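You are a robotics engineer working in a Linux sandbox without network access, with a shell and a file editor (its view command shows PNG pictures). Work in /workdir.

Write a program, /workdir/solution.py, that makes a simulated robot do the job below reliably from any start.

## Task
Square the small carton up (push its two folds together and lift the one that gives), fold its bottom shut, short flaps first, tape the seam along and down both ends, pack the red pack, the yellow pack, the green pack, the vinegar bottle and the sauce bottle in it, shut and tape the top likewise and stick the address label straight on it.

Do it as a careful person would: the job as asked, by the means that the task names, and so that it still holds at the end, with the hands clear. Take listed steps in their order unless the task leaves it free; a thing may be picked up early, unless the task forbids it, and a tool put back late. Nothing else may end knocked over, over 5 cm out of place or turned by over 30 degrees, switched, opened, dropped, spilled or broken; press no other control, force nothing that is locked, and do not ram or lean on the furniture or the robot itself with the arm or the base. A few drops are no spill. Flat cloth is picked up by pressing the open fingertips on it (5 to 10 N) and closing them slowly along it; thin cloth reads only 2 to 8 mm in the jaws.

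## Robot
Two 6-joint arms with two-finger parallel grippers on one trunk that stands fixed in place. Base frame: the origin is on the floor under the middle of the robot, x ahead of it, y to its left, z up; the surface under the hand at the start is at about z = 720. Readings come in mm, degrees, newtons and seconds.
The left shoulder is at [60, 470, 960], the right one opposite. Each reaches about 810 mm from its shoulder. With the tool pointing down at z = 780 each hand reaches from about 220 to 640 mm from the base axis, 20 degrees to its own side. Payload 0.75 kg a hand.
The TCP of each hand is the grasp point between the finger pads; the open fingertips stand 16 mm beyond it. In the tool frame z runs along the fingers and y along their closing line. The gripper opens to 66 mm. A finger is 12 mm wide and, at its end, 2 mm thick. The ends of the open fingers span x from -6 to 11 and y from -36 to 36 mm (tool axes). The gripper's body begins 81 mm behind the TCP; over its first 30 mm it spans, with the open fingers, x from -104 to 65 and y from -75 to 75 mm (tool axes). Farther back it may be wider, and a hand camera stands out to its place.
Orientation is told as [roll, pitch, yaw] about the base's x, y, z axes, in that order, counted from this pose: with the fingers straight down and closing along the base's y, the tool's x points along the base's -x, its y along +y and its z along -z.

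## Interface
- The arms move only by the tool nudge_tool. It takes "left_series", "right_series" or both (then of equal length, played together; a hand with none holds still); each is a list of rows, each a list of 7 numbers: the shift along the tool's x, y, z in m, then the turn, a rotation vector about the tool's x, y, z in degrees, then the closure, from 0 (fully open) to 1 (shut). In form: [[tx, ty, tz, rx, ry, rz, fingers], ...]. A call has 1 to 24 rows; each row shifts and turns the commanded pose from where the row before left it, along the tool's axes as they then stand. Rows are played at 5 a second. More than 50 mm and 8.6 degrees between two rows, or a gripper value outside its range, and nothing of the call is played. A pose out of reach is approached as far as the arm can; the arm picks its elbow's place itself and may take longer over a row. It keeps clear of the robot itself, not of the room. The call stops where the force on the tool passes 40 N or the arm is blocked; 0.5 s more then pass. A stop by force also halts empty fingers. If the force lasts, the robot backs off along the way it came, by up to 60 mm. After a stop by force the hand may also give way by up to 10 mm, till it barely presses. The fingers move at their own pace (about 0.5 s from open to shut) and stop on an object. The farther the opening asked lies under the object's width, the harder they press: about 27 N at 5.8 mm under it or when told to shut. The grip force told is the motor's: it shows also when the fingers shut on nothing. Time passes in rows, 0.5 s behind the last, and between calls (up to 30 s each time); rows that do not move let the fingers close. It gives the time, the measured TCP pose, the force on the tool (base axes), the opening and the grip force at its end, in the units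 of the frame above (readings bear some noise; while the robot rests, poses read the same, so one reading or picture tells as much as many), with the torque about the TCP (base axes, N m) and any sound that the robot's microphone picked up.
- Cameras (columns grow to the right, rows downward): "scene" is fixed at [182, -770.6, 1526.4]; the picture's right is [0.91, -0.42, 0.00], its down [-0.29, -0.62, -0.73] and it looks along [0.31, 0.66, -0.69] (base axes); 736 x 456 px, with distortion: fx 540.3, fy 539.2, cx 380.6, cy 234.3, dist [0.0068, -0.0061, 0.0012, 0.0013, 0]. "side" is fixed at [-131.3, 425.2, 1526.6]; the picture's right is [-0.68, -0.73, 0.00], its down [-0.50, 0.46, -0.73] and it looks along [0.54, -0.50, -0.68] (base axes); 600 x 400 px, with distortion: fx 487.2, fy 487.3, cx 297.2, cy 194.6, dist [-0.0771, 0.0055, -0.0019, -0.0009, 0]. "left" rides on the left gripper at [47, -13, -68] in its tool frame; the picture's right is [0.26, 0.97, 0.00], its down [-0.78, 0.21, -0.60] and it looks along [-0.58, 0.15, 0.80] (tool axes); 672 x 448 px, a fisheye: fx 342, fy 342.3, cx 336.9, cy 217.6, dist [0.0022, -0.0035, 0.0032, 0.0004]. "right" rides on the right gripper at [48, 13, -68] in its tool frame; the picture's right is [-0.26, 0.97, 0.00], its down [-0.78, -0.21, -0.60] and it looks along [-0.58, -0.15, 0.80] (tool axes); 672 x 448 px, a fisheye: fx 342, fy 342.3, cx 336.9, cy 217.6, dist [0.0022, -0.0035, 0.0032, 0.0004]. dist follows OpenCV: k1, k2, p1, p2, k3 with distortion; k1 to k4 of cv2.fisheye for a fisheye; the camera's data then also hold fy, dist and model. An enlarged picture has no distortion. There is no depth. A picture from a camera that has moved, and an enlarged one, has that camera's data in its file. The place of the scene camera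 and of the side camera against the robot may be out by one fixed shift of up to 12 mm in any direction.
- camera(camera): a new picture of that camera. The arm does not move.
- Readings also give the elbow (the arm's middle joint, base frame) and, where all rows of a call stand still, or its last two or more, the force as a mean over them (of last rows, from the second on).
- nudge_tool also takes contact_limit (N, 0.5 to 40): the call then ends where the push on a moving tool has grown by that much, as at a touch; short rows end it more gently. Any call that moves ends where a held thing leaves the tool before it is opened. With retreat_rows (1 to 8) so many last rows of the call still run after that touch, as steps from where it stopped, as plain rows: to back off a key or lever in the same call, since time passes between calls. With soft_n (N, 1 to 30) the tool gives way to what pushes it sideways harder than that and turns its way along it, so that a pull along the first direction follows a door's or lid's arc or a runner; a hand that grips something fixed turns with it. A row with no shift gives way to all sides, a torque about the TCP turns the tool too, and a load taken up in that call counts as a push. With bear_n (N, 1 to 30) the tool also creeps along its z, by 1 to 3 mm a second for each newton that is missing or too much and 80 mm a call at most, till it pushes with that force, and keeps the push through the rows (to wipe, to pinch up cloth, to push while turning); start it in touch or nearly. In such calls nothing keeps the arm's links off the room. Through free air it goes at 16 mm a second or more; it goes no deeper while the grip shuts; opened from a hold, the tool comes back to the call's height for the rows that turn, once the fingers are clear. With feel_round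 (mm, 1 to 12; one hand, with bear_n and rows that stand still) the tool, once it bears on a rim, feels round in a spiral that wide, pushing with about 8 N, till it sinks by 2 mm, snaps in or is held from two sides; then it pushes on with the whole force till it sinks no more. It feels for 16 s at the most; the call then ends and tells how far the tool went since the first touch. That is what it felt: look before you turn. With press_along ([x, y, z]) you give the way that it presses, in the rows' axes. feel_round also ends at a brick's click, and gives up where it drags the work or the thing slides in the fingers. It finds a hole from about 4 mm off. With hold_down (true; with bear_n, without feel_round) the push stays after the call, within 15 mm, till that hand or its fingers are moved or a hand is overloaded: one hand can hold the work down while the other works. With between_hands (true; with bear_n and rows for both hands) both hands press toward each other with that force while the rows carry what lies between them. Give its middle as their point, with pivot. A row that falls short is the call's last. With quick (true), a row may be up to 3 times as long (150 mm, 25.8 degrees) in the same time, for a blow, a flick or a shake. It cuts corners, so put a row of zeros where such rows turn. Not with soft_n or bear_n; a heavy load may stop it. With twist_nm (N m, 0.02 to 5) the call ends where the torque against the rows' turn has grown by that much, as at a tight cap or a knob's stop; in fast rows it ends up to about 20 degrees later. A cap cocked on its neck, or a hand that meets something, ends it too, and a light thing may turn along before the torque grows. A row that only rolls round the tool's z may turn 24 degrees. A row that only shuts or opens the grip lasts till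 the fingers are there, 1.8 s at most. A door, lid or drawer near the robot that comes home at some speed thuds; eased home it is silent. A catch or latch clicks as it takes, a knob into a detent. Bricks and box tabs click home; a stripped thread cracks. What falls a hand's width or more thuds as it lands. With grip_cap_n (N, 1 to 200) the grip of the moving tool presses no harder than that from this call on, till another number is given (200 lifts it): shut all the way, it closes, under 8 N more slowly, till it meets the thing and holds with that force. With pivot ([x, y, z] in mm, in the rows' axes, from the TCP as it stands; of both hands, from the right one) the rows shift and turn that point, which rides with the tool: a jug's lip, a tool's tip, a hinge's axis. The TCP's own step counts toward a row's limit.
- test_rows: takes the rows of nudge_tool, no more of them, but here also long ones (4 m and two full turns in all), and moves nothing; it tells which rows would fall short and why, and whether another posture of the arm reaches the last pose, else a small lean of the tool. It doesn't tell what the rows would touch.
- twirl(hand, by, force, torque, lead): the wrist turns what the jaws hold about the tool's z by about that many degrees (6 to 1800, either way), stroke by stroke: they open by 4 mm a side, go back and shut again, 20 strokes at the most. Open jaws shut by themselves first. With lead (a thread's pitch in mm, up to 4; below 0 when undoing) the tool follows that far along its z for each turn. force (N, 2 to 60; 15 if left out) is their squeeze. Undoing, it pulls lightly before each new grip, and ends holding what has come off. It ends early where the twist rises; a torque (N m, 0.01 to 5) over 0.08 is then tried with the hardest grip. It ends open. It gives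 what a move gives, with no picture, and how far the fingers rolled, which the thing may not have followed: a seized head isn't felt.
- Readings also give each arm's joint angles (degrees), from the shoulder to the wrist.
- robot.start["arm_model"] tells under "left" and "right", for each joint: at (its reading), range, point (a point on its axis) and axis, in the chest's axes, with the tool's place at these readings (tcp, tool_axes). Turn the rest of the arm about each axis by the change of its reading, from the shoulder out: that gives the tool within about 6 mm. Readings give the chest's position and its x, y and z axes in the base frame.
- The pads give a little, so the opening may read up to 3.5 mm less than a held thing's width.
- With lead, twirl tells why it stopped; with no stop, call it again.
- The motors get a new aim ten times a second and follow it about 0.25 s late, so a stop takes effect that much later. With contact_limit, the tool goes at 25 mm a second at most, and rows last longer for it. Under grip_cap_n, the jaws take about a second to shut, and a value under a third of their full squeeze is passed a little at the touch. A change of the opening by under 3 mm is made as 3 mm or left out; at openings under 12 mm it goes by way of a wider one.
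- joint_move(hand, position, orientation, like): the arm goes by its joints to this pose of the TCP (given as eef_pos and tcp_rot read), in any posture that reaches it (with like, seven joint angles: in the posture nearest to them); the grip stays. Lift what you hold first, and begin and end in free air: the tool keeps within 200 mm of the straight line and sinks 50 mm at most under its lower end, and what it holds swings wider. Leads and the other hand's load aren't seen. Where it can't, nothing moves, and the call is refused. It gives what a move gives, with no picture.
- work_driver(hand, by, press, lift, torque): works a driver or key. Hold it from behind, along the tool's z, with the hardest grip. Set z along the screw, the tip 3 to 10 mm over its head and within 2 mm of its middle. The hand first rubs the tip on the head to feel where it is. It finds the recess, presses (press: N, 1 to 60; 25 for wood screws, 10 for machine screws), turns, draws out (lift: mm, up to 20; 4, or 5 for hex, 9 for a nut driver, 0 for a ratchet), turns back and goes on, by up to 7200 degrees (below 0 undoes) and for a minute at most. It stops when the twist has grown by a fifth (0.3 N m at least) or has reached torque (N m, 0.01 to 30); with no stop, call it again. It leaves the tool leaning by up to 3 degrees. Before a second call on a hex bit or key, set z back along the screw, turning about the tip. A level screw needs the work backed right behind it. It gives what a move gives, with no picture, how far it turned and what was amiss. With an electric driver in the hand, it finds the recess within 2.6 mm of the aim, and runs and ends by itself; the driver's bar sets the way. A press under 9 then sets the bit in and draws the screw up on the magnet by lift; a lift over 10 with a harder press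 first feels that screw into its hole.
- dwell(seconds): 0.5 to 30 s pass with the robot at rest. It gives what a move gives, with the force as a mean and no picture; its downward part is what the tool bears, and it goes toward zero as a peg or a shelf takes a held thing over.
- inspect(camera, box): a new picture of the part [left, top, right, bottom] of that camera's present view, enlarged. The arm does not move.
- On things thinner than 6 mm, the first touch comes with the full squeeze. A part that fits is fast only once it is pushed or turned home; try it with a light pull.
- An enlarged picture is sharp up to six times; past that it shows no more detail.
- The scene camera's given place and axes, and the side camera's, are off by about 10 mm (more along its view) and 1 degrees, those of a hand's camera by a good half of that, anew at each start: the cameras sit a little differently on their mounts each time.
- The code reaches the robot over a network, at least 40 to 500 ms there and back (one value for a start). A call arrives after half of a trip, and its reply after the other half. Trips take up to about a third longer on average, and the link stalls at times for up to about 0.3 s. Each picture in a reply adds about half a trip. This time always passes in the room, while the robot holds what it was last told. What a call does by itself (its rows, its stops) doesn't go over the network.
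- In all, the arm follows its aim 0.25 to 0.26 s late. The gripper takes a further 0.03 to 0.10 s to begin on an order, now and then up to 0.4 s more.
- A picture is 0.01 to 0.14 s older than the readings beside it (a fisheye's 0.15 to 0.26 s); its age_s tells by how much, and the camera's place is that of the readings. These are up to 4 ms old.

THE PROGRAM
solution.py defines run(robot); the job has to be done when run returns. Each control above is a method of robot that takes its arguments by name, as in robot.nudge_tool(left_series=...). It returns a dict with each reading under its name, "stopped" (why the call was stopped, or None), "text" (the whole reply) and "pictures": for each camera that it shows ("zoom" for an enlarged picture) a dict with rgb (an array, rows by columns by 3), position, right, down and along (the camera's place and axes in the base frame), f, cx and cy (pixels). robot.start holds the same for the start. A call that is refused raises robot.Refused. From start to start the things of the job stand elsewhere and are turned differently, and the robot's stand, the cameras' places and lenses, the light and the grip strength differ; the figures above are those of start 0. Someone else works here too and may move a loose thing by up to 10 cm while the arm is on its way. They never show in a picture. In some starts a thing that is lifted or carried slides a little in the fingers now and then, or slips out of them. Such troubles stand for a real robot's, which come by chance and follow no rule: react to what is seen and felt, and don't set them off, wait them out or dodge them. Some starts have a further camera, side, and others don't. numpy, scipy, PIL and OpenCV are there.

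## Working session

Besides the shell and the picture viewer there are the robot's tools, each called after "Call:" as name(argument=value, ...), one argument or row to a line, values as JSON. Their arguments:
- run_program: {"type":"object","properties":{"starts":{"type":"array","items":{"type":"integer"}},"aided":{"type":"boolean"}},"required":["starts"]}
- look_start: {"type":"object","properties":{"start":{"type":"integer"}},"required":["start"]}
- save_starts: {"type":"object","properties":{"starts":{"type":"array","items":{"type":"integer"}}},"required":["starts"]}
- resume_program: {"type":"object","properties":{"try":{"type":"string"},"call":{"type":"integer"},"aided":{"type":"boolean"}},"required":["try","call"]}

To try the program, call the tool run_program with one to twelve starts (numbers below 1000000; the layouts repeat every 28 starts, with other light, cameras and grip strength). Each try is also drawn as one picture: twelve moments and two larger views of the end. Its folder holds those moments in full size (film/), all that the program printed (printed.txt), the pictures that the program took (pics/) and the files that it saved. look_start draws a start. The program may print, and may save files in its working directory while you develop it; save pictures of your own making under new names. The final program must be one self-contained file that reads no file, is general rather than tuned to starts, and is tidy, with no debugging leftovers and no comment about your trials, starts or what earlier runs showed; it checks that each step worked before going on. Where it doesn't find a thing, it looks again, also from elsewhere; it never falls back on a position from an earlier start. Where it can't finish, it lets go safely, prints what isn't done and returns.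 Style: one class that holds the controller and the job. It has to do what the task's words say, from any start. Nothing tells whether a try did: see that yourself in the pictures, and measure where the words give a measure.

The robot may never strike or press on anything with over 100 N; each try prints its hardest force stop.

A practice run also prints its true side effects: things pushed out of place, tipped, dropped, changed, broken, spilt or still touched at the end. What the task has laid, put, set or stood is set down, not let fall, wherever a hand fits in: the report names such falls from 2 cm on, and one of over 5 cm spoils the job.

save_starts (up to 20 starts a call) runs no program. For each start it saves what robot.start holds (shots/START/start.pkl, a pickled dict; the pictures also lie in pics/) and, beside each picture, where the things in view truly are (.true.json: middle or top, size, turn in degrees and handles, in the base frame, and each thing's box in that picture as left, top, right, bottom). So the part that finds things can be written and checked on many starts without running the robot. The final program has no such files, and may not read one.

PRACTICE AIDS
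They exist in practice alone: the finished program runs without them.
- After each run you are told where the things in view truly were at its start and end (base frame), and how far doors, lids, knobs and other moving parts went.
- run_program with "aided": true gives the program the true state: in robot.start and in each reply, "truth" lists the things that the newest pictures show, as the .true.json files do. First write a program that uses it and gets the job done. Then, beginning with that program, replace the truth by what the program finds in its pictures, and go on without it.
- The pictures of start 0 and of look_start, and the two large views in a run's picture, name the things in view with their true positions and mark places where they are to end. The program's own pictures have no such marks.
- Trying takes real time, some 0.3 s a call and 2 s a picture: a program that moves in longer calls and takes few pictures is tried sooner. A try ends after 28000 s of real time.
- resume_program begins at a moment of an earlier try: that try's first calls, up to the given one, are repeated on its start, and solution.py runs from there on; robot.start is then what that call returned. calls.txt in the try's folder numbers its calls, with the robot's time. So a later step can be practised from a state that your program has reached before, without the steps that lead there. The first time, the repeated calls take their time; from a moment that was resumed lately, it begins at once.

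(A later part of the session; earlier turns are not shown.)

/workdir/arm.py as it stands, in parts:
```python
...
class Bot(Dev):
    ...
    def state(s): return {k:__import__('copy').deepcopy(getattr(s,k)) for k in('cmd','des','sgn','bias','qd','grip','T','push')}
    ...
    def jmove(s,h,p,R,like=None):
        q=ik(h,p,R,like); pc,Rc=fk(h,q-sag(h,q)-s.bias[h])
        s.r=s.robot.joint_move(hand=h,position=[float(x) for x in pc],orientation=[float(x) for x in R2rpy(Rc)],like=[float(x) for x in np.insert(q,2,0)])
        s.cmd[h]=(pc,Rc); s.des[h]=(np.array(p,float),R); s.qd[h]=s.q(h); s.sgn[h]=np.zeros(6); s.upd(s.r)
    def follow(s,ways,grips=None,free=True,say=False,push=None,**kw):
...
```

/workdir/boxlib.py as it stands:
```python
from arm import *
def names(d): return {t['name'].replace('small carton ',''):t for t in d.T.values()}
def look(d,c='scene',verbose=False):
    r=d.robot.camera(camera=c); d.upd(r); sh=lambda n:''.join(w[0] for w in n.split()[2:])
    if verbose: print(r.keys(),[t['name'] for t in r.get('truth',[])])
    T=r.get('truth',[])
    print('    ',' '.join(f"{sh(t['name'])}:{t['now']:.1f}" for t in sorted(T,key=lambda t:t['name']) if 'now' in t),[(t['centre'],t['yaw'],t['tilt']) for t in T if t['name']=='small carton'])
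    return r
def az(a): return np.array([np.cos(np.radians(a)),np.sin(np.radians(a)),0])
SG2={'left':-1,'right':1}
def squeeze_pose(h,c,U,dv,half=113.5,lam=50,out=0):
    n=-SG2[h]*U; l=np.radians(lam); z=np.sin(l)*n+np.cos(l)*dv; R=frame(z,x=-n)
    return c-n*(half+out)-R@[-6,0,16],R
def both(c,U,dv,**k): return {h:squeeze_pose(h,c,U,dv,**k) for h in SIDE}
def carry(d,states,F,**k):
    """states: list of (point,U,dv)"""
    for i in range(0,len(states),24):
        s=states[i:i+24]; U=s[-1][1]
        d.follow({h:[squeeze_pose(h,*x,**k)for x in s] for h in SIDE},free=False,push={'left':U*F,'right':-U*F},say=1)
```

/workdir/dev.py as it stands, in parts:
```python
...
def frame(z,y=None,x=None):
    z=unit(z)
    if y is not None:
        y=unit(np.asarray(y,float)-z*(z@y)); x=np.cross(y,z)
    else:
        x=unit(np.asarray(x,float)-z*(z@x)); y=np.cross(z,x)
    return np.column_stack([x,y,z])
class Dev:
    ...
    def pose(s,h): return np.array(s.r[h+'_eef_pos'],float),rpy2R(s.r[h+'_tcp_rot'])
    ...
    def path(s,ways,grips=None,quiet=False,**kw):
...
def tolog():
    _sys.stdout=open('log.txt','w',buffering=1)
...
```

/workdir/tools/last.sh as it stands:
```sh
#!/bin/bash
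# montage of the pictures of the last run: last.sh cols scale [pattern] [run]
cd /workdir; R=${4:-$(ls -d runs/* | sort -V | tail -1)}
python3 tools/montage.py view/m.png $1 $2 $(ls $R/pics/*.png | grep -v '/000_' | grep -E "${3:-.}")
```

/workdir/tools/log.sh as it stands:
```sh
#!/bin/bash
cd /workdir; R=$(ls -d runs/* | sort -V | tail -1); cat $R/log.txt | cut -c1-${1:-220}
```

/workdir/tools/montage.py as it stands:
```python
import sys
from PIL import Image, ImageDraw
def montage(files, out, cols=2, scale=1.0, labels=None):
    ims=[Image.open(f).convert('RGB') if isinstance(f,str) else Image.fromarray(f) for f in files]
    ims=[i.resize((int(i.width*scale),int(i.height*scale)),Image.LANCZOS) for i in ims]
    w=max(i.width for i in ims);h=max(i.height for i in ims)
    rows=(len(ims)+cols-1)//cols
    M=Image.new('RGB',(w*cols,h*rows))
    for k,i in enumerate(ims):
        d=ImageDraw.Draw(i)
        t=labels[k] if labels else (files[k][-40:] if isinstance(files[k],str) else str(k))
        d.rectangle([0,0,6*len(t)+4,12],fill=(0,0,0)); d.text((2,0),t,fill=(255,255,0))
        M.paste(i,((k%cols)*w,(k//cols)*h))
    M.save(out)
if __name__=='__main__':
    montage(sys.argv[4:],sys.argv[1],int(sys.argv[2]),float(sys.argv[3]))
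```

View /workdir/view/m.png

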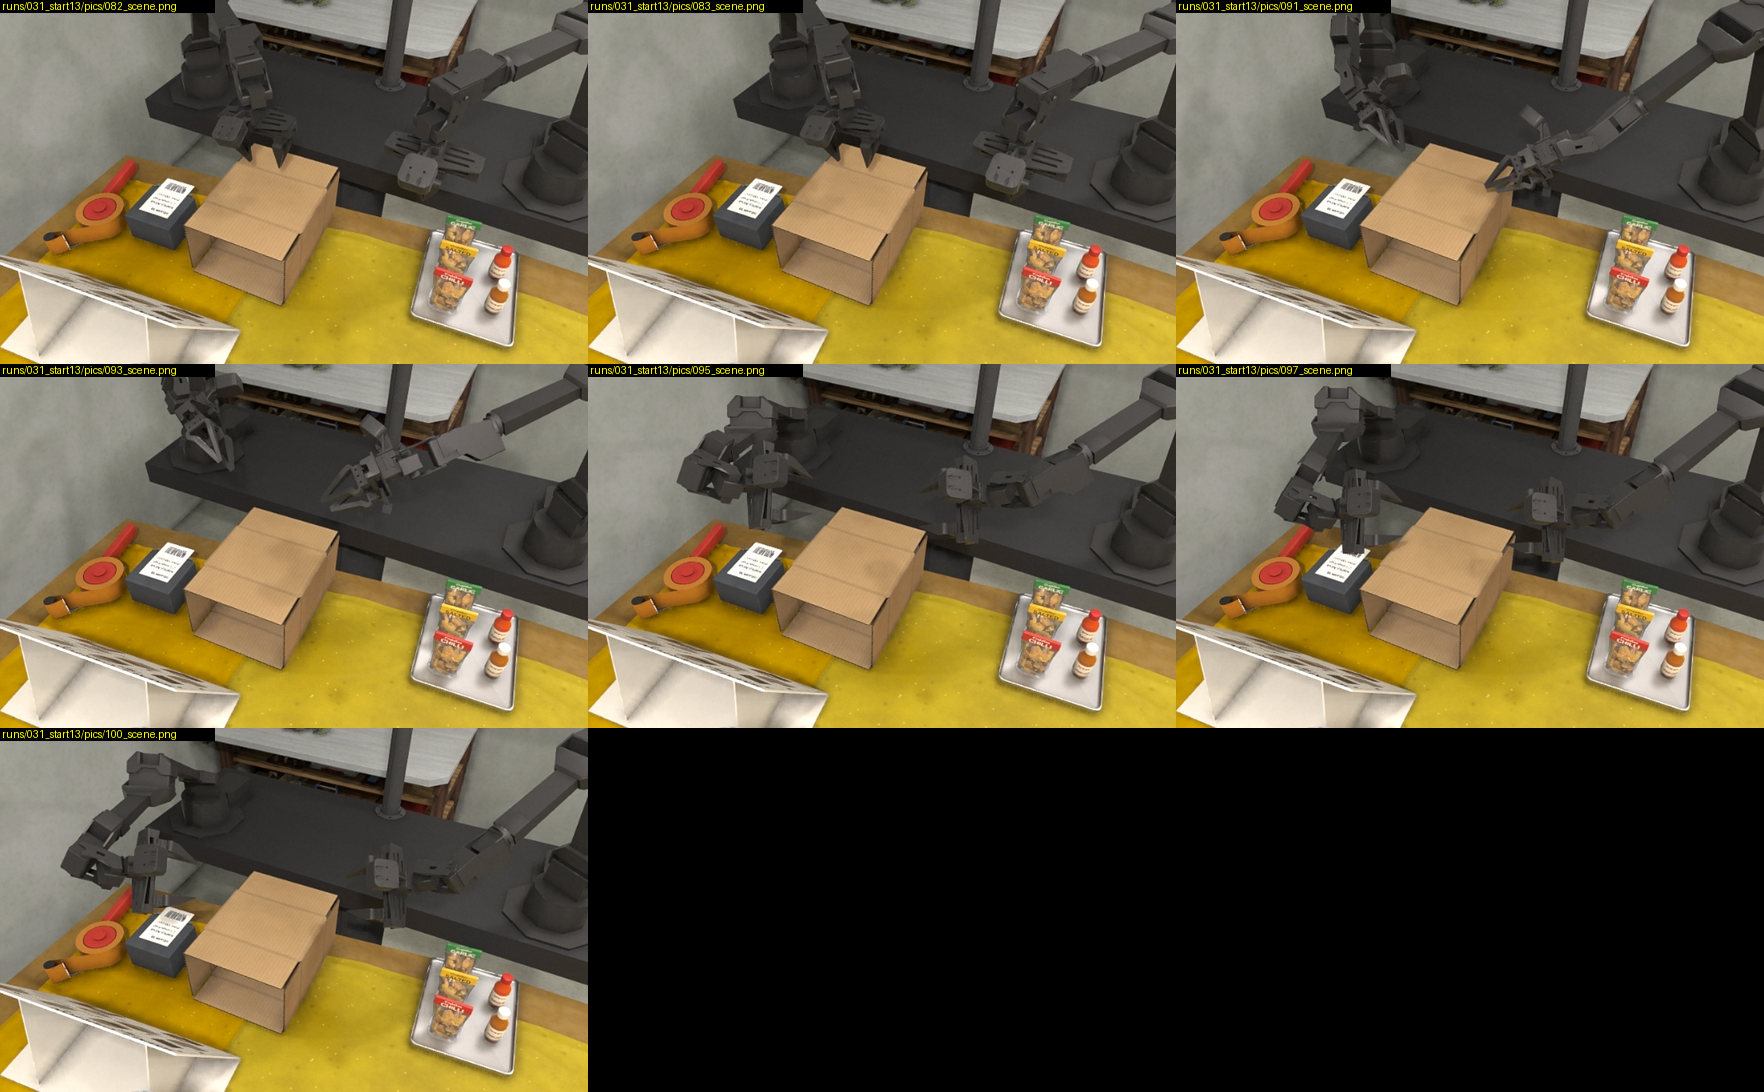

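```bash
cd /workdir; cat > plan.py <<'EOF'
from boxlib import *
import itertools
def solve(h,poses,branch):
    """joint path through the poses, starting on wrist branch +1/-1"""
    q=ik(h,*poses[0])
    if q is None: return None
    if branch<0:
        w=lambda x:(x+180)%360-180
        q=np.array([*q[:3],w(q[3]+180),-q[4],w(q[5]+180)])
    Q=[q]
    for p,R in poses[1:]:
        n=ik(h,p,R,q)
        if n is None: return None
        n[[3,5]]=q[[3,5]]+(n[[3,5]]-q[[3,5]]+180)%360-180
        q=n; Q.append(q)
    return np.array(Q)
def margin(Q):
    if Q is None: return -999
    m=np.minimum(Q-LO,HI-Q); m[:,2]=np.minimum(m[:,2],Q[:,2]-18)
    jump=np.abs(np.diff(Q,axis=0)).max() if len(Q)>1 else 0
    return min(m.min(),np.abs(Q[:,4]).min()+5,40-jump)
def boxpts(x,y,z,n=(2,2,2)): return np.array(list(itertools.product(*[np.linspace(*r,k) for r,k in zip((x,y,z),n)])))
BODY=np.vstack([boxpts((-22,22),(-77,77),(-102,-75),(2,5,2)),boxpts((-104,-58),(-23,23),(-140,-97)),boxpts((45,65),(-22,22),(-95,-68)),boxpts((-32,32),(-32,32),(-230,-110),(2,2,4))])
def sdf(P,c,R,half):
    d=np.abs((P-c)@R)-half
    return np.linalg.norm(np.maximum(d,0),axis=-1)+np.minimum(d.max(-1),0)
EOF
cat > /tmp/s1.py <<'EOF'
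import sys; sys.path.insert(0,'/workdir')
from plan import *
def sq(h,c,U,dv,lam,half=113.5):
    n=-SG2[h]*U; l=np.radians(abs(lam)); z=np.sin(l)*n+np.cos(l)*dv; R=frame(z,x=-n*np.sign(lam))
    return c-n*half-R@[-6 if lam>0 else 11,0,16],R
for c,yaw0,yaw1 in (([400,-70],-90,-90),([400,-70],-90,-65),([420,-150],-90,-65),([370,0],-90,-65),([370,0],-65,-50),([420,-150],-109,-90)):
  print(c,yaw0,yaw1)
  for h in SIDE:
    res=[]
    for lam in (50,60,70,-35,-45,-55,-65):
      for d0 in range(15,91,15):
        U=az(yaw0); W=np.cross(Z,U); dv=-Z*np.cos(np.radians(d0))+W*np.sin(np.radians(d0))
        c0=np.array([*c,799.]); c1=np.array([*c,900.]); off=Z*25
        P=[sq(h,c0+off+Z*z,U,dv,lam) for z in (0,50,100)]
        for k in np.linspace(0,1,10):
            Q=Rz((yaw1-yaw0)*k)@rv(U*-90*k); P.append(sq(h,c1+Q@off,Q@U,Q@dv,lam))
        P.append((P[-1][0]-Z*37,P[-1][1]))
        low=min((p+BODY@R.T)[:,2].min() for p,R in P)
        for b in (1,-1):
            Q=solve(h,P,b); res.append((round(margin(Q)),lam,d0,b,round(low),None if Q is None else (Q[0].round().astype(int).tolist(),Q[-1].round().astype(int).tolist())))
    res.sort(key=lambda r:-r[0]-.5*min(r[4],815))
    for r in res[:3]: print('  ',h,r)
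EOF
python3 /tmp/s1.py
```

```text
[400, -70] -90 -90
   left (13, 50, 30, -1, 813, ([43, 31, 115, -47, -27, -7], [28, 57, 62, -110, -88, 126]))
   left (18, 60, 30, -1, 796, ([39, 35, 114, -51, -41, -8], [28, 52, 75, -101, -81, 117]))
   left (8, -45, 30, 1, 811, ([45, 30, 114, 134, 20, -7], [28, 59, 57, 66, 92, 130]))
   right (18, -45, 30, 1, 811, ([25, 21, 133, 120, 35, -10], [14, 49, 78, 58, 97, 114]))
   right (9, 50, 30, -1, 813, ([23, 23, 132, -62, -41, -11], [14, 48, 81, -118, -94, 112]))
   right (22, -55, 30, 1, 787, ([20, 27, 131, 116, 48, -12], [13, 46, 87, 65, 92, 108]))
[400, -70] -90 -65
   left (23, -35, 15, 1, 803, ([45, 29, 104, 52, 19, 84], [30, 47, 88, 82, 81, 127]))
   left (23, -35, 15, -1, 803, ([45, 29, 104, -128, -19, -96], [30, 47, 88, -98, -81, -53]))
   left (24, 50, 15, 1, 798, ([40, 32, 109, 100, 29, -146], [31, 42, 102, 98, 72, -66]))
   right (10, -45, 60, 1, 778, ([30, 29, 141, 160, 60, -64], [20, 59, 46, 44, 104, 97]))
   right (12, -55, 60, 1, 770, ([23, 33, 138, 143, 66, -59], [17, 58, 54, 52, 101, 93]))
   right (19, -55, 75, 1, 756, ([24, 40, 138, 148, 79, -76], [17, 50, 66, 52, 90, 76]))
[420, -150] -90 -65
   left (23, 60, 15, 1, 794, ([44, 43, 92, 106, 34, -147], [40, 47, 93, 115, 62, -67]))
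   left (23, 60, 15, -1, 794, ([44, 43, 92, -74, -34, 33], [40, 47, 93, -65, -62, 113]))
   left (13, 50, 30, -1, 813, ([49, 39, 96, -56, -18, 8], [40, 45, 87, -86, -57, 118]))
   right (12, -45, 60, 1, 778, ([11, 29, 143, 140, 63, -62], [11, 58, 47, 40, 109, 90]))
   right (6, -35, 60, 1, 785, ([19, 25, 147, 159, 58, -68], [14, 59, 42, 32, 112, 92]))
   right (17, -45, 75, 1, 760, ([12, 38, 143, 146, 80, -80], [10, 48, 64, 40, 94, 75]))
[370, 0] -90 -65
   left (26, 60, 15, -1, 794, ([30, 29, 125, -67, -48, 10], [26, 35, 124, -72, -76, 97]))
   left (23, 50, 15, -1, 798, ([34, 24, 125, -73, -34, 20], [24, 37, 116, -85, -77, 106]))
   left (15, 50, 30, -1, 813, ([38, 24, 130, -45, -35, -15], [26, 30, 119, -87, -66, 98]))
   right (13, -55, 60, 1, 770, ([39, 34, 135, 159, 63, -61], [25, 57, 55, 55, 95, 97]))
   right (4, -55, 45, 1, 787, ([37, 29, 134, 148, 51, -41], [25, 66, 41, 58, 106, 114]))
   right (19, 60, 75, -1, 755, ([38, 41, 134, -23, -78, -75], [24, 50, 69, -120, -84, 78]))
[370, 0] -65 -50
   left (27, 70, 30, -1, 780, ([54, 32, 141, -1, -67, -31], [45, 29, 143, -23, -72, 65]))
   left (25, 70, 15, -1, 782, ([50, 31, 141, -10, -63, -14], [44, 33, 141, -26, -80, 78]))
   left (17, 60, 30, -1, 796, ([58, 26, 140, 11, -51, -36], [39, 26, 139, -41, -64, 73]))
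   right (13, -45, 90, 1, 747, ([29, 48, 118, 138, 80, -81], [29, 57, 46, 44, 89, 73]))
   right (12, 50, 90, -1, 747, ([27, 49, 116, -49, -80, -78], [28, 58, 46, -132, -90, 72]))
   right (12, -35, 90, 1, 747, ([34, 47, 123, 154, 81, -86], [31, 53, 48, 35, 86, 77]))
[420, -150] -109 -90
   left (12, 60, 45, -1, 785, ([38, 52, 79, -78, -46, 2], [35, 58, 58, -104, -70, 118]))
   left (6, 60, 30, 1, 796, ([38, 53, 73, 87, 48, -151], [34, 64, 50, 79, 78, -49]))
   left (6, 60, 30, -1, 796, ([38, 53, 73, -93, -48, 29], [34, 64, 50, -101, -78, 131]))
   right (10, -45, 30, 1, 811, ([23, 14, 149, 151, 37, -29], [5, 50, 76, 52, 104, 111]))
   right (17, -55, 15, 1, 790, ([12, 20, 144, 121, 47, -1], [3, 53, 80, 62, 106, 119]))
   right (18, -55, 30, 1, 787, ([16, 21, 149, 140, 52, -27], [3, 47, 84, 58, 99, 106]))
```

```bash
cd /workdir; cat >> plan.py <<'EOF'
def sq(h,c,U,dv,lam,half=113.5,out=0):
    n=-SG2[h]*U; l=np.radians(abs(lam)); z=np.sin(l)*n+np.cos(l)*dv; R=frame(z,x=-n*np.sign(lam))
    return c-n*(half+out)-R@[-6 if lam>0 else 11,0,16],R
def tilt(U,a): return -Z*np.cos(np.radians(a))+np.cross(Z,U)*np.sin(np.radians(a))
def enter(d,h,poses):
    Q=max((solve(h,poses,b) for b in(1,-1)),key=margin); print(h,'margin',margin(Q),Q[0],Q[-1])
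    assert margin(Q)>0
    d.jmove(h,*poses[0],like=Q[0]); d.say([h])
def tumble(d,c,yaw0,c1,yaw1,zend,off=(0,25),F=7,ll=55,dl=20,lr=45,dr=(0,20)):
    U=az(yaw0); o=np.cross(Z,U)*off[0]+Z*off[1]; c=np.array(c,float); top=np.array([*c1,900.])
    def P(ctr,k,out=0):
        Uk=az(yaw0+(yaw1-yaw0)*k); Q=Rz((yaw1-yaw0)*k)@rv(U*-90*k); p=ctr+Q@o
        return {'left':sq('left',p,Uk,tilt(Uk,dl-90*k),ll,out=out),'right':sq('right',p,Uk,tilt(Uk,dr[0]+(dr[1]-dr[0])*k),lr,out=out)}
    end=np.array([*c1,zend])
    A=[P(c+Z*z,0,25) for z in np.linspace(140,0,7)]; B=[P(c,0,x) for x in (18,12,7,3,0)]
    C=[P(c+(top-c)*k,0) for k in np.linspace(.1,1,10)]; D=[P(top,k) for k in np.linspace(0,1,25)[1:]]
    E=[P(top+(end-top)*k,1) for k in np.linspace(0,1,11)[1:]]; G=[P(end,1,x) for x in (5,12,22,35)]+[P(end+Z*z,1,35) for z in(20,45,70)]
    for h in SIDE: enter(d,h,[p[h] for p in A+B+C+D+E+G])
    def go(S,F,U,**k): d.follow({h:[p[h] for p in S] for h in SIDE},push={'left':U*F,'right':-U*F},say=1,**k)
    go(A,0,U,grips={'left':0,'right':1}); go(B,0,U,free=False); go(B[-1:]*4,F,U,free=False); look(d)
    go(C,F,U,free=False); go(D,F,az(yaw1),free=False); look(d); go(E,F,az(yaw1),free=False); go(E[-1:]*4,0,U,free=False); look(d)
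    go(G,0,U,free=False); look(d)
EOF
cat > solution.py <<'EOF'
import sys,os; sys.path.insert(0,'/workdir')
from plan import *
def run(robot):
    tolog(); st,u,w=pickle.load(open('/workdir/st030.pkl','rb')); d=Bot(robot,st)
    tumble(d,[403,-83,799.],-88,[380,-70],-50,862)
    for h in SIDE: d.jmove(h,np.array([300,270.*SIDE[h],1100]),R0,like=np.array([40,0,80,0,90,40.]))
    look(d); look(d,'side')
    pickle.dump((d.state(),),open('/workdir/st032.pkl','wb'))
EOF
```

```text
(no output)
```

Call:
resume_program(
  try="030_start13",
  call=64,
  aided=true,
)

```text
start 13: the program ran to its end; ended at 147 s after 18 calls; force stops 0; side effects: none; picture: runs/032_start13/film.png
truly, at the start (base frame, mm): small carton middle [396.0, 50.0, 722.0], turned -91.0 degrees; red pack middle [400.0, 326.0, 782.0], turned 91.0 degrees; small carton inside top [334.0, 52.0, 798.0], turned -91.0 degrees; yellow pack middle [325.0, 320.0, 782.0], turned 94.0 degrees; green pack middle [250.0, 314.0, 782.0], turned 97.0 degrees; vinegar bottle middle [363.0, 418.0, 772.0], turned 94.0 degrees; sauce bottle middle [273.0, 411.0, 772.0], turned 94.0 degrees; address label middle [442.0, -327.0, 795.0], turned -86.0 degrees; small carton front bottom flap middle [289.0, 53.0, 722.0], turned to 0.0 degrees (shut 90.0, open 0.0); small carton left bottom flap middle [294.0, 88.0, 728.0], turned to 0.0 degrees (shut 90.0, open 0.0); small carton back bottom flap middle [286.0, -97.0, 731.0], turned to 0.0 degrees (shut 90.0, open 0.0); small carton left wall middle [396.0, 85.0, 728.0], turned to 2.0 degrees (shut 90.0, open 0.0); small carton back wall middle [392.0, -100.0, 731.0], turned to 178.0 degrees (shut 90.0, open 0.0); small carton right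 bottom flap middle [289.0, -132.0, 724.0], turned to -0.0 degrees (shut 90.0, open 0.0); sampler tray middle [322.0, 360.0, 727.0], turned 94.0 degrees; small carton right wall middle [391.0, -135.0, 724.0], turned to 2.0 degrees (shut 90.0, open 0.0)
truly, at the end (base frame, mm): small carton middle [302.0, -108.0, 864.0], turned -71.0 degrees; red pack middle [400.0, 326.0, 782.0], turned 91.0 degrees; small carton inside top [374.0, -84.0, 926.0], turned -71.0 degrees; yellow pack middle [325.0, 320.0, 782.0], turned 94.0 degrees; green pack middle [250.0, 314.0, 782.0], turned 97.0 degrees; vinegar bottle middle [363.0, 418.0, 772.0], turned 94.0 degrees; sauce bottle middle [273.0, 411.0, 772.0], turned 94.0 degrees; address label middle [442.0, -327.0, 795.0], turned -86.0 degrees; small carton right bottom flap middle [406.0, -179.0, 966.0], turned to 0.8 degrees (shut 90.0, open 0.0); small carton front bottom flap middle [302.0, -108.0, 970.0], turned to 0.9 degrees (shut 90.0, open 0.0); small carton right wall middle [406.0, -180.0, 864.0], turned to 98.1 degrees (shut 90.0, open 0.0); small carton left bottom flap middle [334.0, 32.0, 966.0], turned to 0.1 degrees (shut 90.0, open 0.0); small carton back bottom flap middle [439.0, -39.0, 970.0], turned to 0.0 degrees (shut 90.0, open 0.0); small carton left wall middle [334.0, 32.0, 864.0], turned to 98.1 degrees (shut 90.0, open 0.0); small carton back wall middle [439.0, -39.0, 864.0], turned to 81.9 degrees (shut 90.0, open 0.0); small carton right top flap middle [406.0, -180.0, 762.0], turned to -0.0 degrees (shut 90.0, open 0.0)
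truly, parts that move: small carton front bottom flap turns from 90 (shut) to 0 (open) degrees: 0 at the start, 0 to 0.9 on the way, 0.9 at the end; small carton left bottom flap turns from 90 (shut) to 0 (open) degrees: 0 at the start, 0 to 0.1 on the way, 0.1 at the end; small carton back bottom flap turns from 90 (shut) to 0 (open) degrees: 0 at the start, 0 to 0 on the way, 0 at the end; small carton left wall turns from 90 (shut) to 0 (open) degrees: 2 at the start, 2 to 119.7 on the way, 98.1 at the end; small carton back wall turns from 90 (shut) to 0 (open) degrees: 178 at the start, 60.3 to 178 on the way, 81.9 at the end; small carton right bottom flap turns from 90 (shut) to 0 (open) degrees: -0 at the start, -0 to 0.8 on the way, 0.8 at the end; small carton right wall turns from 90 (shut) to 0 (open) degrees: 2 at the start, 2 to 119.7 on the way, 98.1 at the end; small carton back top flap turns from 90 (shut) to 0 (open) degrees: 0 at the start, 0 to 0.3 on the way, 0.3 at the end
```

```bash
cd /workdir; tools/log.sh 200; tail -1 runs/032*/calls.txt; tools/last.sh 3 .7 'scene|side'
```

```text
left margin 31.661581361521645 [ 39.   12.6 110.5 -98.9 -29.7  55.2] [ 43.2  16.2 133.4 -49.1 -56.7  96.4]
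t117 l p[397.1  70.3 977.6] e[ 1.  -1.6  9.6] er[-0.6 -1.2  0.3] F[ 0.6 -1.6  1.9] w0.0 g24 q[ 39  12 110 -99 -29  55]
right margin 26.289700374734153 [  14.6    7.5  109.7   51.    62.6 -102.1] [  16.8   38.1   69.    48.8   81.9 -132.9]
t120 r p[ 409.1 -235.   969.2] e[ 0.7  2.  -1.9] er[-0.3  0.3  0.5] F[ 4.7  1.4 -0.4] w66.0 g0 q[  15    8  109   51   63 -102]
t122 l p[395.4  74.6 828. ] e[-0.7  2.7 -0. ] er[ 0.3 -0.1  0.1] F[-2.5  0.7  2.6] w65.3 g0 q[ 39  31 115 -61 -34  11]
t122 r p[ 407.3 -236.9  828.7] e[-1.1  0.1 -2.4] er[0.3 0.1 0.3] F[0.5 0.5 0.7] w0.0 g24 q[  14   25  117   66   50 -128]
t123 l p[396.8  47.2 828.8] e[-0.2  0.3  0.8] er[ 0.1 -0.1  0.1] F[-3.   3.6  2. ] w65.3 g0 q[ 42  33 111 -61 -31  14]
t123 r p[ 410.  -210.8  831.9] e[2.5 1.2 0.8] er[-0.2 -0.2 -0.1] F[-3.2 -2.1  2.2] w0.0 g24 q[  19   25  115   66   47 -125]
t125 l p[398.4  46.  828.9] e[ 1.4 -0.9  0.9] er[-0.2  0.3  0.5] F[-2.9  9.1  2.8] w65.7 g0 q[ 42  33 110 -61 -31  14]
t125 r p[ 409.  -209.4  833.1] e[1.5 2.6 2. ] er[0.2 0.  0.1] F[-2.7 -7.4  1.4] w0.0 g24 q[  19   25  115   67   48 -125]
     bw:89.8 lbf:-0.0 ltf:-0.0 lw:90.3 rbf:-0.0 rtf:-0.0 rw:90.2 [([401.0, -82.0, 722.0], -90.0, 0)]
t128 l p[372.7  57.4 930. ] e[-1.3 -2.5  1. ] er[-0.2  0.2 -0.2] F[ 4.5  0.9 -2.9] w65.7 g0 q[ 43  16 115 -83 -27  39]
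t128 r p[ 381.3 -193.7  933.9] e[-3.2  5.3  1.8] er[ 0.2 -0.2  0.9] F[-0.3 -4.2 -4.3] w0.0 g24 q[  22   10  115   57   53 -106]
t133 l p[320.4  48.7 902.6] e[1.8 0.4 1.1] er[-0.2  0.2  0.4] F[-0.6  1.3  1.3] w65.3 g0 q[ 44  26 126 -47 -58  95]
t133 r p[ 469.7 -142.3  909.4] e[-10.6  12.    2.8] er[-0.   0.2  1.8] F[-3.5 -3.8  0.7] w0.0 g24 q[  22   38   76   51   75 -136]
     bbf:0.0 bw:61.4 lbf:-0.0 ltf:-0.0 lw:118.6 rbf:-0.0 rtf:-0.0 rw:118.6 [([321.0, -136.0, 861.0], -69.0, 73)]
t136 l p[323.1  47.2 867.3] e[ 4.5 -1.1  3.8] er[-0.7  0.   0.8] F[-2.6  3.7  2.4] w65.3 g0 q[ 44  33 124 -44 -62  90]
t136 r p[ 468.2 -138.2  874.5] e[-12.1  16.1   5.9] er[0.7 0.2 1.8] F[ 1.4 -1.7  3. ] w0.0 g24 q[  22   41   78   53   72 -140]
t138 l p[319.9  45.1 866.9] e[ 1.3 -3.2  3.4] er[-0.6 -0.3  0.3] F[ 0.2 -0.3  1.1] w65.3 g0 q[ 44  33 124 -44 -62  89]
t138 r p[ 477.8 -151.7  868.9] e[-2.5  2.6  0.3] er[0.2 0.2 0.1] F[0.6 0.3 0.9] w0.0 g24 q[  21   41   78   52   72 -140]
     btf:0.2 bw:73.0 lbf:-0.0 ltf:-0.0 lw:107.0 rbf:0.8 rtf:-0.0 rw:107.0 [([306.0, -120.0, 864.0], -72.0, 90)]
t140 l p[295.2  75.3 933.6] e[-0.9  0.2  0.1] er[0.2 0.1 0.1] F[ 2.6 -2.4 -3. ] w65.3 g0 q[ 43  16 134 -49 -56  96]
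t140 r p[ 505.  -181.7  939. ] e[ 2.2 -0.5  0.4] er[-0.2 -0.2  0.1] F[ 0.8  0.9 -1.5] w0.0 g24 q[  17   38   68   49   82 -133]
     bbf:0.0 bw:80.5 fbf:0.9 lbf:-0.0 ltf:-0.0 lw:99.5 rbf:0.8 rw:99.5 [([301.0, -114.0, 864.0], -70.0, 90)]
     bbf:0.0 bw:81.9 fbf:0.9 lbf:0.1 lw:98.1 rbf:0.8 rtf:-0.0 rw:98.1 [([302.0, -108.0, 864.0], -71.0, 90)]
     bbf:0.0 bw:81.9 fbf:0.9 lbf:0.1 lw:98.1 rbf:0.8 rtf:-0.0 rw:98.1 [([302.0, -108.0, 864.0], -71.0, 90)]
82 146.8 s camera
```

View /workdir/view/m.png

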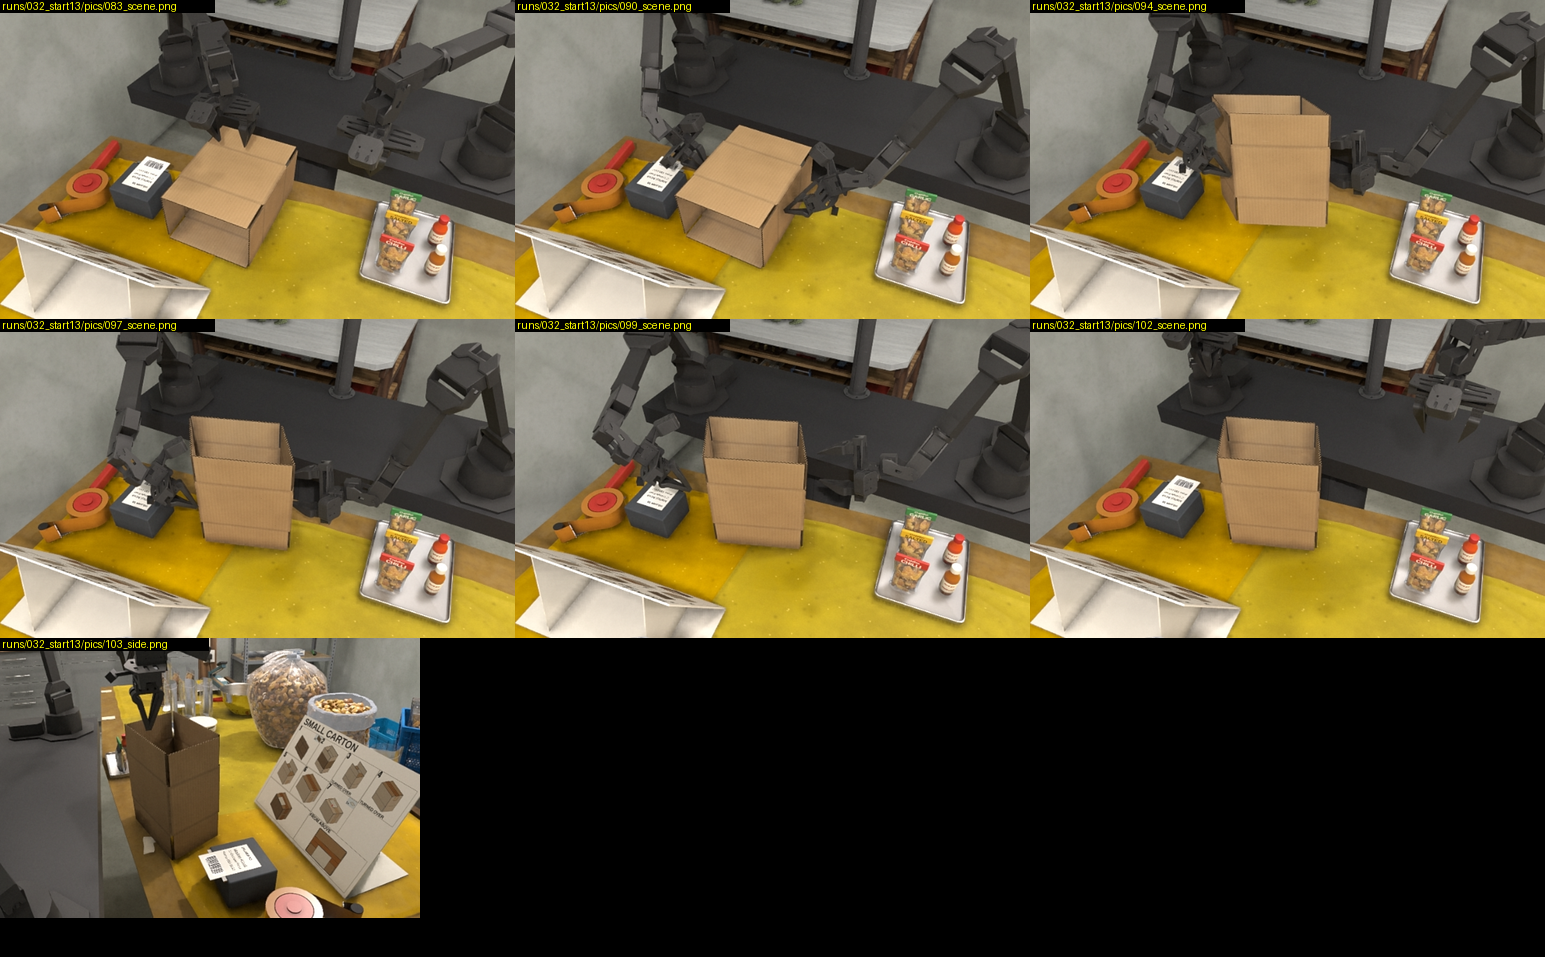

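```bash
cd /workdir; cat runs/032*/calls.txt | sed -n '63,74p'; cat > solution.py <<'EOF'
import sys,os; sys.path.insert(0,'/workdir')
from plan import *
def run(robot):
    tolog(); st,u,w=pickle.load(open('/workdir/st030.pkl','rb')); d=Bot(robot,st)
    c=np.array([403,-83,799.]); yaw0=-88; yaw1=-88; c1=[400,-80]; ll=55;dl=20;lr=45;dr=(0,20); F=7
    U=az(yaw0); o=Z*25; top=np.array([*c1,900.])
    def P(ctr,k,out=0):
        Uk=az(yaw0+(yaw1-yaw0)*k); Q=Rz((yaw1-yaw0)*k)@rv(U*-90*k); p=ctr+Q@o
        return {'left':sq('left',p,Uk,tilt(Uk,dl-90*k),ll,out=out),'right':sq('right',p,Uk,tilt(Uk,dr[0]+(dr[1]-dr[0])*k),lr,out=out)}
    A=[P(c+Z*z,0,25) for z in np.linspace(140,0,7)]; B=[P(c,0,x) for x in (18,12,7,3,0)]
    C=[P(c+(top-c)*k,0) for k in np.linspace(.1,1,10)]; D=[P(top,k) for k in np.linspace(0,1,25)[1:]]
    for h in SIDE: enter(d,h,[p[h] for p in A+B+C+D])
    def go(S,F,U,**k): d.follow({h:[p[h] for p in S] for h in SIDE},push={'left':U*F,'right':-U*F},**k); rep()
    def rep():
        d.upd(robot.camera(camera='side')); N=names(d); s=''
        for h in SIDE:
            p,R=d.pose(h); s+=f" {h[0]} {p+R@[-6,0,16]-N[h+' wall']['centre']} F{np.array(d.r[h+'_force'])}"
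        print(f"t{d.r['t']:.0f}",s,N['left wall']['now'],N['small carton']['yaw'],N['small carton']['tilt'])
    go(A,0,U,grips={'left':0,'right':1}); go(B,0,U,free=False); go(B[-1:]*4,F,U,free=False)
    go(C[:3],F,U,free=False); d.r=robot.dwell(seconds=5); rep(); d.r=robot.dwell(seconds=5); rep()
    go(C[3:],F,U,free=False); d.r=robot.dwell(seconds=5); rep()
    for i in range(0,24,4): go(D[i:i+4],F,U,free=False)
EOF
```

```text
63 113.8 s nudge_tool
64 113.9 s camera
65 117.0 s joint_move
66 119.7 s joint_move
67 121.8 s nudge_tool
68 123.4 s nudge_tool
69 124.8 s nudge_tool
70 124.9 s camera
71 127.5 s nudge_tool
72 133.0 s nudge_tool
73 133.2 s camera
74 136.1 s nudge_tool
```

Call:
resume_program(
  try="030_start13",
  call=64,
  aided=true,
)

```text
start 13: the program ran to its end; ended at 156 s after 30 calls; force stops 0; side effects: sampler back is still touched; sampler left is still touched; sampler right is still touched; picture: runs/033_start13/film.png
truly, at the start (base frame, mm): small carton middle [396.0, 50.0, 722.0], turned -91.0 degrees; red pack middle [400.0, 326.0, 782.0], turned 91.0 degrees; small carton inside top [334.0, 52.0, 798.0], turned -91.0 degrees; yellow pack middle [325.0, 320.0, 782.0], turned 94.0 degrees; green pack middle [250.0, 314.0, 782.0], turned 97.0 degrees; vinegar bottle middle [363.0, 418.0, 772.0], turned 94.0 degrees; sauce bottle middle [273.0, 411.0, 772.0], turned 94.0 degrees; address label middle [442.0, -327.0, 795.0], turned -86.0 degrees; small carton front bottom flap middle [289.0, 53.0, 722.0], turned to 0.0 degrees (shut 90.0, open 0.0); small carton left bottom flap middle [294.0, 88.0, 728.0], turned to 0.0 degrees (shut 90.0, open 0.0); small carton back bottom flap middle [286.0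, -97.0, 731.0], turned to 0.0 degrees (shut 90.0, open 0.0); small carton left wall middle [396.0, 85.0, 728.0], turned to 2.0 degrees (shut 90.0, open 0.0); small carton back wall middle [392.0, -100.0, 731.0], turned to 178.0 degrees (shut 90.0, open 0.0); small carton right bottom flap middle [289.0, -132.0, 724.0], turned to -0.0 degrees (shut 90.0, open 0.0); sampler tray middle [322.0, 360.0, 727.0], turned 94.0 degrees; small carton right wall middle [391.0, -135.0, 724.0], turned to 2.0 degrees (shut 90.0, open 0.0)
truly, at the end (base frame, mm): small carton middle [298.0, -86.0, 868.0], turned -107.0 degrees; red pack middle [400.0, 326.0, 782.0], turned 91.0 degrees; yellow pack middle [325.0, 320.0, 782.0], turned 94.0 degrees; green pack middle [250.0, 314.0, 782.0], turned 97.0 degrees; vinegar bottle middle [363.0, 418.0, 772.0], turned 94.0 degrees; sauce bottle middle [273.0, 411.0, 772.0], turned 94.0 degrees; address label middle [442.0, -327.0, 795.0], turned -86.0 degrees; small carton left wall middle [404.0, 25.0, 892.0], turned to 110.7 degrees (shut 90.0, open 0.0); small carton right wall middle [342.0, -189.0, 877.0], turned to 110.7 degrees (shut 90.0, open 0.0); small carton left top flap middle [425.0, 26.0, 791.0], turned to -0.0 degrees (shut 90.0, open 0.0); small carton left bottom flap middle [383.0, 24.0, 992.0], turned to -0.0 degrees (shut 90.0, open 0.0); small carton right bottom flap middle [321.0, -190.0, 977.0], turned to 0.0 degrees (shut 90.0, open 0.0); small carton back wall middle [448.0, -77.0, 900.0], turned to 69.3 degrees (shut 90.0, open 0.0); small carton right top flap middle [363.0, -188.0, 776.0], turned to 0.0 degrees (shut 90.0, open 0.0); small carton back bottom flap middle [426.0, -78.0, 1004.0], turned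 to 0.0 degrees (shut 90.0, open 0.0); small carton back top flap middle [470.0, -76.0, 796.0], turned to 0.0 degrees (shut 90.0, open 0.0)
truly, parts that move: small carton front bottom flap turns from 90 (shut) to 0 (open) degrees: 0 at the start, 0 to 0 on the way, 0 at the end; small carton left bottom flap turns from 90 (shut) to 0 (open) degrees: 0 at the start, 0 to 0 on the way, -0 at the end; small carton back bottom flap turns from 90 (shut) to 0 (open) degrees: 0 at the start, 0 to 0 on the way, 0 at the end; small carton left wall turns from 90 (shut) to 0 (open) degrees: 2 at the start, 2 to 110.7 on the way, 110.7 at the end; small carton back wall turns from 90 (shut) to 0 (open) degrees: 178 at the start, 69.3 to 178 on the way, 69.3 at the end; small carton right bottom flap turns from 90 (shut) to 0 (open) degrees: -0 at the start, -0 to -0 on the way, 0 at the end; small carton right wall turns from 90 (shut) to 0 (open) degrees: 2 at the start, 2 to 110.7 on the way, 110.7 at the end; small carton back top flap turns from 90 (shut) to 0 (open) degrees: 0 at the start, 0 to 0 on the way, 0 at the end
```

```bash
cd /workdir; tools/log.sh 200
```

```text
left margin 17.75131002732654 [ 39.   12.6 110.5 -98.9 -29.7  55.2] [  28.4   52.2   69.1 -101.2  -86.6  132.1]
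t117 l p[397.1  70.3 977.6] e[ 1.  -1.6  9.6] er[-0.6 -1.2  0.3] F[ 0.6 -1.6  1.9] w0.0 g24 q[ 39  12 110 -99 -29  55]
right margin 35.525470807937154 [  14.6    7.5  109.7   51.    62.6 -102.1] [  20.2   12.3  119.7   72.2   38.8 -136.2]
t120 r p[ 409.3 -235.3  969.4] e[ 0.9  1.7 -1.7] er[-0.3  0.3  0.4] F[ 4.8  1.4 -0.4] w66.0 g0 q[  15    8  109   51   63 -102]
t122  l [-3.3 28.8 24.7] F[-2.7  0.7  2.6] r [  1.3 -27.   23.3] F[0.5 0.4 0.7] 92.3 -88.0 0
t124  l [-1.4  1.6 25.7] F[-2.9  3.2  1.7] r [ 3.2 -0.6 25.4] F[-2.6 -1.6  1.9] 92.4 -88.0 0
t125  l [-0.9 -1.5 26.1] F[-2.1  7.6  2.2] r [ 6.2 -1.  26.2] F[-2.  -6.8  0.8] 90.3 -90.0 0
t126  l [-2.2 -1.2 25.8] F[ 4.2  1.9 -4.1] r [ 9.5  0.7 51.1] F[ 1.  -4.6 -4.1] 98.3 -91.0 5
t132  l [-2.7 -0.7 25.1] F[ 3.1  3.6 -3.8] r [ 9.   1.3 50. ] F[ 1.2 -3.7 -3.5] 98.3 -91.0 5
t138  l [-2.5 -0.6 25. ] F[ 2.4  3.4 -2.8] r [ 9.   1.6 51.2] F[ 1.  -5.4 -3.2] 98.3 -91.0 5
t140  l [-5.2  0.4 23. ] F[ 0.4  5.9 -3.2] r [ 7.5  2.4 51.4] F[ 0.4 -5.4 -3.7] 100.8 -91.0 7
t146  l [-4.8  0.3 22.8] F[ 1.4  4.7 -3.6] r [ 6.8  2.6 51.3] F[ 0.2 -5.2 -4.3] 102.1 -91.0 7
t148  l [-0.9  2.2 20.6] F[-3.9  7.   0.4] r [17.8  3.8 49.2] F[ 4.  -4.2 -1.6] 104.6 -93.0 15
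t149  l [ 2.5  3.4 17.4] F[-3.3  6.7  0. ] r [28.2  3.3 44.5] F[ 4.1 -2.1 -1.8] 104.9 -95.0 29
t151  l [ 6.4  4.3 14.2] F[-3.8  7.2 -0.4] r [36.6  2.9 37.6] F[ 2.9 -5.5 -1. ] 105.8 -97.0 44
t152  l [ 9.1  4.3 11.2] F[-4.6  8.2  0. ] r [44.   2.7 27.8] F[-0.1 -5.3  1.3] 105.8 -99.0 58
t154  l [12.7  5.7  8.8] F[-5.6  8.2 -0.5] r [46.7  2.8 19.9] F[-0.5 -5.8  1.5] 105.9 -99.0 70
t155  l [17.4  6.8  9.9] F[-5.6  8.5  0. ] r [79.4  4.9 25.6] F[ 0.2 -4.5  2.2] 110.6 -107.0 79
```

```bash
cd /workdir; sed -i 's/dr=(0,20); F=7/dr=(0,20); F=14/; s/lr=45/lr=55/; s/go(C\[:3\],F,U,free=False); d.r=robot.dwell(seconds=5); rep(); d.r=robot.dwell(seconds=5); rep()/go(C[:1]*3,F,U,free=False); go(C[1:3],F,U,free=False)/' solution.py
```

```text
(no output)
```

Call:
resume_program(
  try="030_start13",
  call=64,
  aided=true,
)

```text
start 13: the program ran to its end; ended at 146 s after 28 calls; force stops 0; side effects: sampler right is still touched; sampler left is still touched; picture: runs/034_start13/film.png
truly, at the start (base frame, mm): small carton middle [396.0, 50.0, 722.0], turned -91.0 degrees; red pack middle [400.0, 326.0, 782.0], turned 91.0 degrees; small carton inside top [334.0, 52.0, 798.0], turned -91.0 degrees; yellow pack middle [325.0, 320.0, 782.0], turned 94.0 degrees; green pack middle [250.0, 314.0, 782.0], turned 97.0 degrees; vinegar bottle middle [363.0, 418.0, 772.0], turned 94.0 degrees; sauce bottle middle [273.0, 411.0, 772.0], turned 94.0 degrees; address label middle [442.0, -327.0, 795.0], turned -86.0 degrees; small carton front bottom flap middle [289.0, 53.0, 722.0], turned to 0.0 degrees (shut 90.0, open 0.0); small carton left bottom flap middle [294.0, 88.0, 728.0], turned to 0.0 degrees (shut 90.0, open 0.0); small carton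 back bottom flap middle [286.0, -97.0, 731.0], turned to 0.0 degrees (shut 90.0, open 0.0); small carton left wall middle [396.0, 85.0, 728.0], turned to 2.0 degrees (shut 90.0, open 0.0); small carton back wall middle [392.0, -100.0, 731.0], turned to 178.0 degrees (shut 90.0, open 0.0); small carton right bottom flap middle [289.0, -132.0, 724.0], turned to -0.0 degrees (shut 90.0, open 0.0); sampler tray middle [322.0, 360.0, 727.0], turned 94.0 degrees; small carton right wall middle [391.0, -135.0, 724.0], turned to 2.0 degrees (shut 90.0, open 0.0)
truly, at the end (base frame, mm): small carton middle [334.0, -70.0, 892.0], turned -93.0 degrees; red pack middle [400.0, 326.0, 782.0], turned 91.0 degrees; yellow pack middle [325.0, 320.0, 782.0], turned 94.0 degrees; green pack middle [250.0, 314.0, 782.0], turned 97.0 degrees; vinegar bottle middle [363.0, 418.0, 772.0], turned 94.0 degrees; sauce bottle middle [273.0, 411.0, 772.0], turned 94.0 degrees; address label middle [442.0, -327.0, 795.0], turned -86.0 degrees; small carton right wall middle [405.0, -189.0, 887.0], turned to 87.3 degrees (shut 90.0, open 0.0); small carton left wall middle [417.0, 34.0, 900.0], turned to 87.4 degrees (shut 90.0, open 0.0); small carton right bottom flap middle [402.0, -194.0, 990.0], turned to -0.0 degrees (shut 90.0, open 0.0); small carton left top flap middle [420.0, 40.0, 798.0], turned to -0.0 degrees (shut 90.0, open 0.0); small carton left bottom flap middle [414.0, 29.0, 1002.0], turned to -0.0 degrees (shut 90.0, open 0.0); small carton right top flap middle [407.0, -183.0, 785.0], turned to -0.0 degrees (shut 90.0, open 0.0); small carton back wall middle [487.0, -85.0, 896.0], turned to 92.7 degrees (shut 90.0, open 0.0); small carton back bottom flap middle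 [484.0, -91.0, 1002.0], turned to 0.0 degrees (shut 90.0, open 0.0); small carton back top flap middle [490.0, -79.0, 789.0], turned to 0.0 degrees (shut 90.0, open 0.0)
truly, parts that move: small carton front bottom flap turns from 90 (shut) to 0 (open) degrees: 0 at the start, 0 to 0 on the way, 0 at the end; small carton left bottom flap turns from 90 (shut) to 0 (open) degrees: 0 at the start, 0 to 0 on the way, -0 at the end; small carton back bottom flap turns from 90 (shut) to 0 (open) degrees: 0 at the start, 0 to 0 on the way, 0 at the end; small carton left wall turns from 90 (shut) to 0 (open) degrees: 2 at the start, 2 to 93.4 on the way, 87.4 at the end; small carton back wall turns from 90 (shut) to 0 (open) degrees: 178 at the start, 86.6 to 178 on the way, 92.7 at the end; small carton right bottom flap turns from 90 (shut) to 0 (open) degrees: -0 at the start, -0 to -0 on the way, -0 at the end; small carton right wall turns from 90 (shut) to 0 (open) degrees: 2 at the start, 2 to 93.4 on the way, 87.3 at the end; small carton back top flap turns from 90 (shut) to 0 (open) degrees: 0 at the start, 0 to 0 on the way, 0 at the end
```

```bash
cd /workdir; tools/log.sh 200
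```

```text
left margin 17.75131002732654 [ 39.   12.6 110.5 -98.9 -29.7  55.2] [  28.4   52.2   69.1 -101.2  -86.6  132.1]
t117 l p[397.1  70.3 977.6] e[ 1.  -1.6  9.6] er[-0.6 -1.2  0.3] F[ 0.6 -1.6  1.9] w0.0 g24 q[ 39  12 110 -99 -29  55]
right margin 35.6578598329437 [  11.     9.6  113.3 -117.   -65.2   65.9] [ 16.   16.6 120.2 -96.5 -48.8  29.8]
t121 r p[ 412.3 -236.5  966.4] e[ 3.9  1.5 -1.9] er[ 0.2 -0.4 -0.1] F[ 4.4  1.5 -1.4] w66.0 g0 q[  11   10  113 -117  -65   65]
t123  l [-3.  29.1 25.1] F[-2.8  0.9  2.7] r [  0.4 -26.7  21.6] F[-2.  -0.1  0.8] 92.3 -88.0 0
t124  l [-2.1  1.  25.6] F[-3.   3.3  1.5] r [ 3.8 -2.1 25.4] F[-2.7 -1.6  2. ] 92.4 -89.0 0
t126  l [-1.3 -2.3 25.8] F[-2.4 13.7  2.2] r [ 2.9 -2.6 26.4] F[ -3.5 -12.6   1.1] 88.6 -89.0 0
t127  l [-1.9 -2.9 25.7] F[ 4.5  8.6 -4.9] r [ 3.7 -3.3 26.2] F[  2.6 -10.2  -4.1] 86.4 -89.0 1
t129  l [-2.1 -2.3 25.5] F[ 4.1  7.4 -4.8] r [ 2.9 -3.7 26.9] F[  3.1 -10.1  -3.4] 86.4 -89.0 1
t131  l [-5.3 -2.  23.3] F[ 0.2 12.2 -3.7] r [ 1.5 -3.5 26.9] F[ -0.6 -11.3  -3.1] 86.4 -89.0 1
t137  l [-5.9 -2.3 23.4] F[ 0.3 13.8 -2.2] r [ 1.5 -2.5 27.4] F[  1.  -13.3  -2.5] 87.0 -89.0 1
t138  l [-1.7 -0.1 21. ] F[-4.7 16.2 -0.5] r [ 5.9 -2.1 27.7] F[  2.9 -13.1   0.1] 89.6 -89.0 13
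t140  l [ 2.9  0.7 18.1] F[-5.2 15.9 -0.1] r [10.2 -1.9 27.3] F[  1.3 -15.    1.6] 93.4 -90.0 28
t141  l [ 6.7  2.  15.4] F[-4.9 15.3  0.4] r [15.1 -2.9 25.1] F[  1.6 -13.2   0.5] 93.4 -91.0 43
t143  l [ 9.8  2.4 11.6] F[-4.9 16.7  1.6] r [18.8 -3.4 21.7] F[  0.5 -13.9   1.5] 92.8 -92.0 58
t144  l [10.9  2.8  5.9] F[-4.8 16.5  1.1] r [21.9 -4.  17.4] F[  0.9 -14.1   1.9] 92.1 -93.0 73
t146  l [10.8  2.7  1.3] F[-4.6 16.7  1.3] r [23.2 -5.5 12.8] F[  0.2 -14.3   2. ] 87.4 -93.0 88
```

```bash
cd /workdir
cat > solution.py <<'EOF'
import sys,os; sys.path.insert(0,'/workdir')
from plan import *
def run(robot):
    tolog(); st,u,w=pickle.load(open('/workdir/st030.pkl','rb')); d=Bot(robot,st)
    tumble(d,[403,-83,799.],-88,[385,-50],-40,861,F=18,lr=55,dr=(0,40),off=(0,20))
    for h in SIDE: d.jmove(h,np.array([300,270.*SIDE[h],1100]),R0,like=np.array([40,0,80,0,90,40.]))
    look(d); look(d,'side')
    pickle.dump((d.state(),),open('/workdir/st035.pkl','wb'))
EOF
```

```text
(no output)
```

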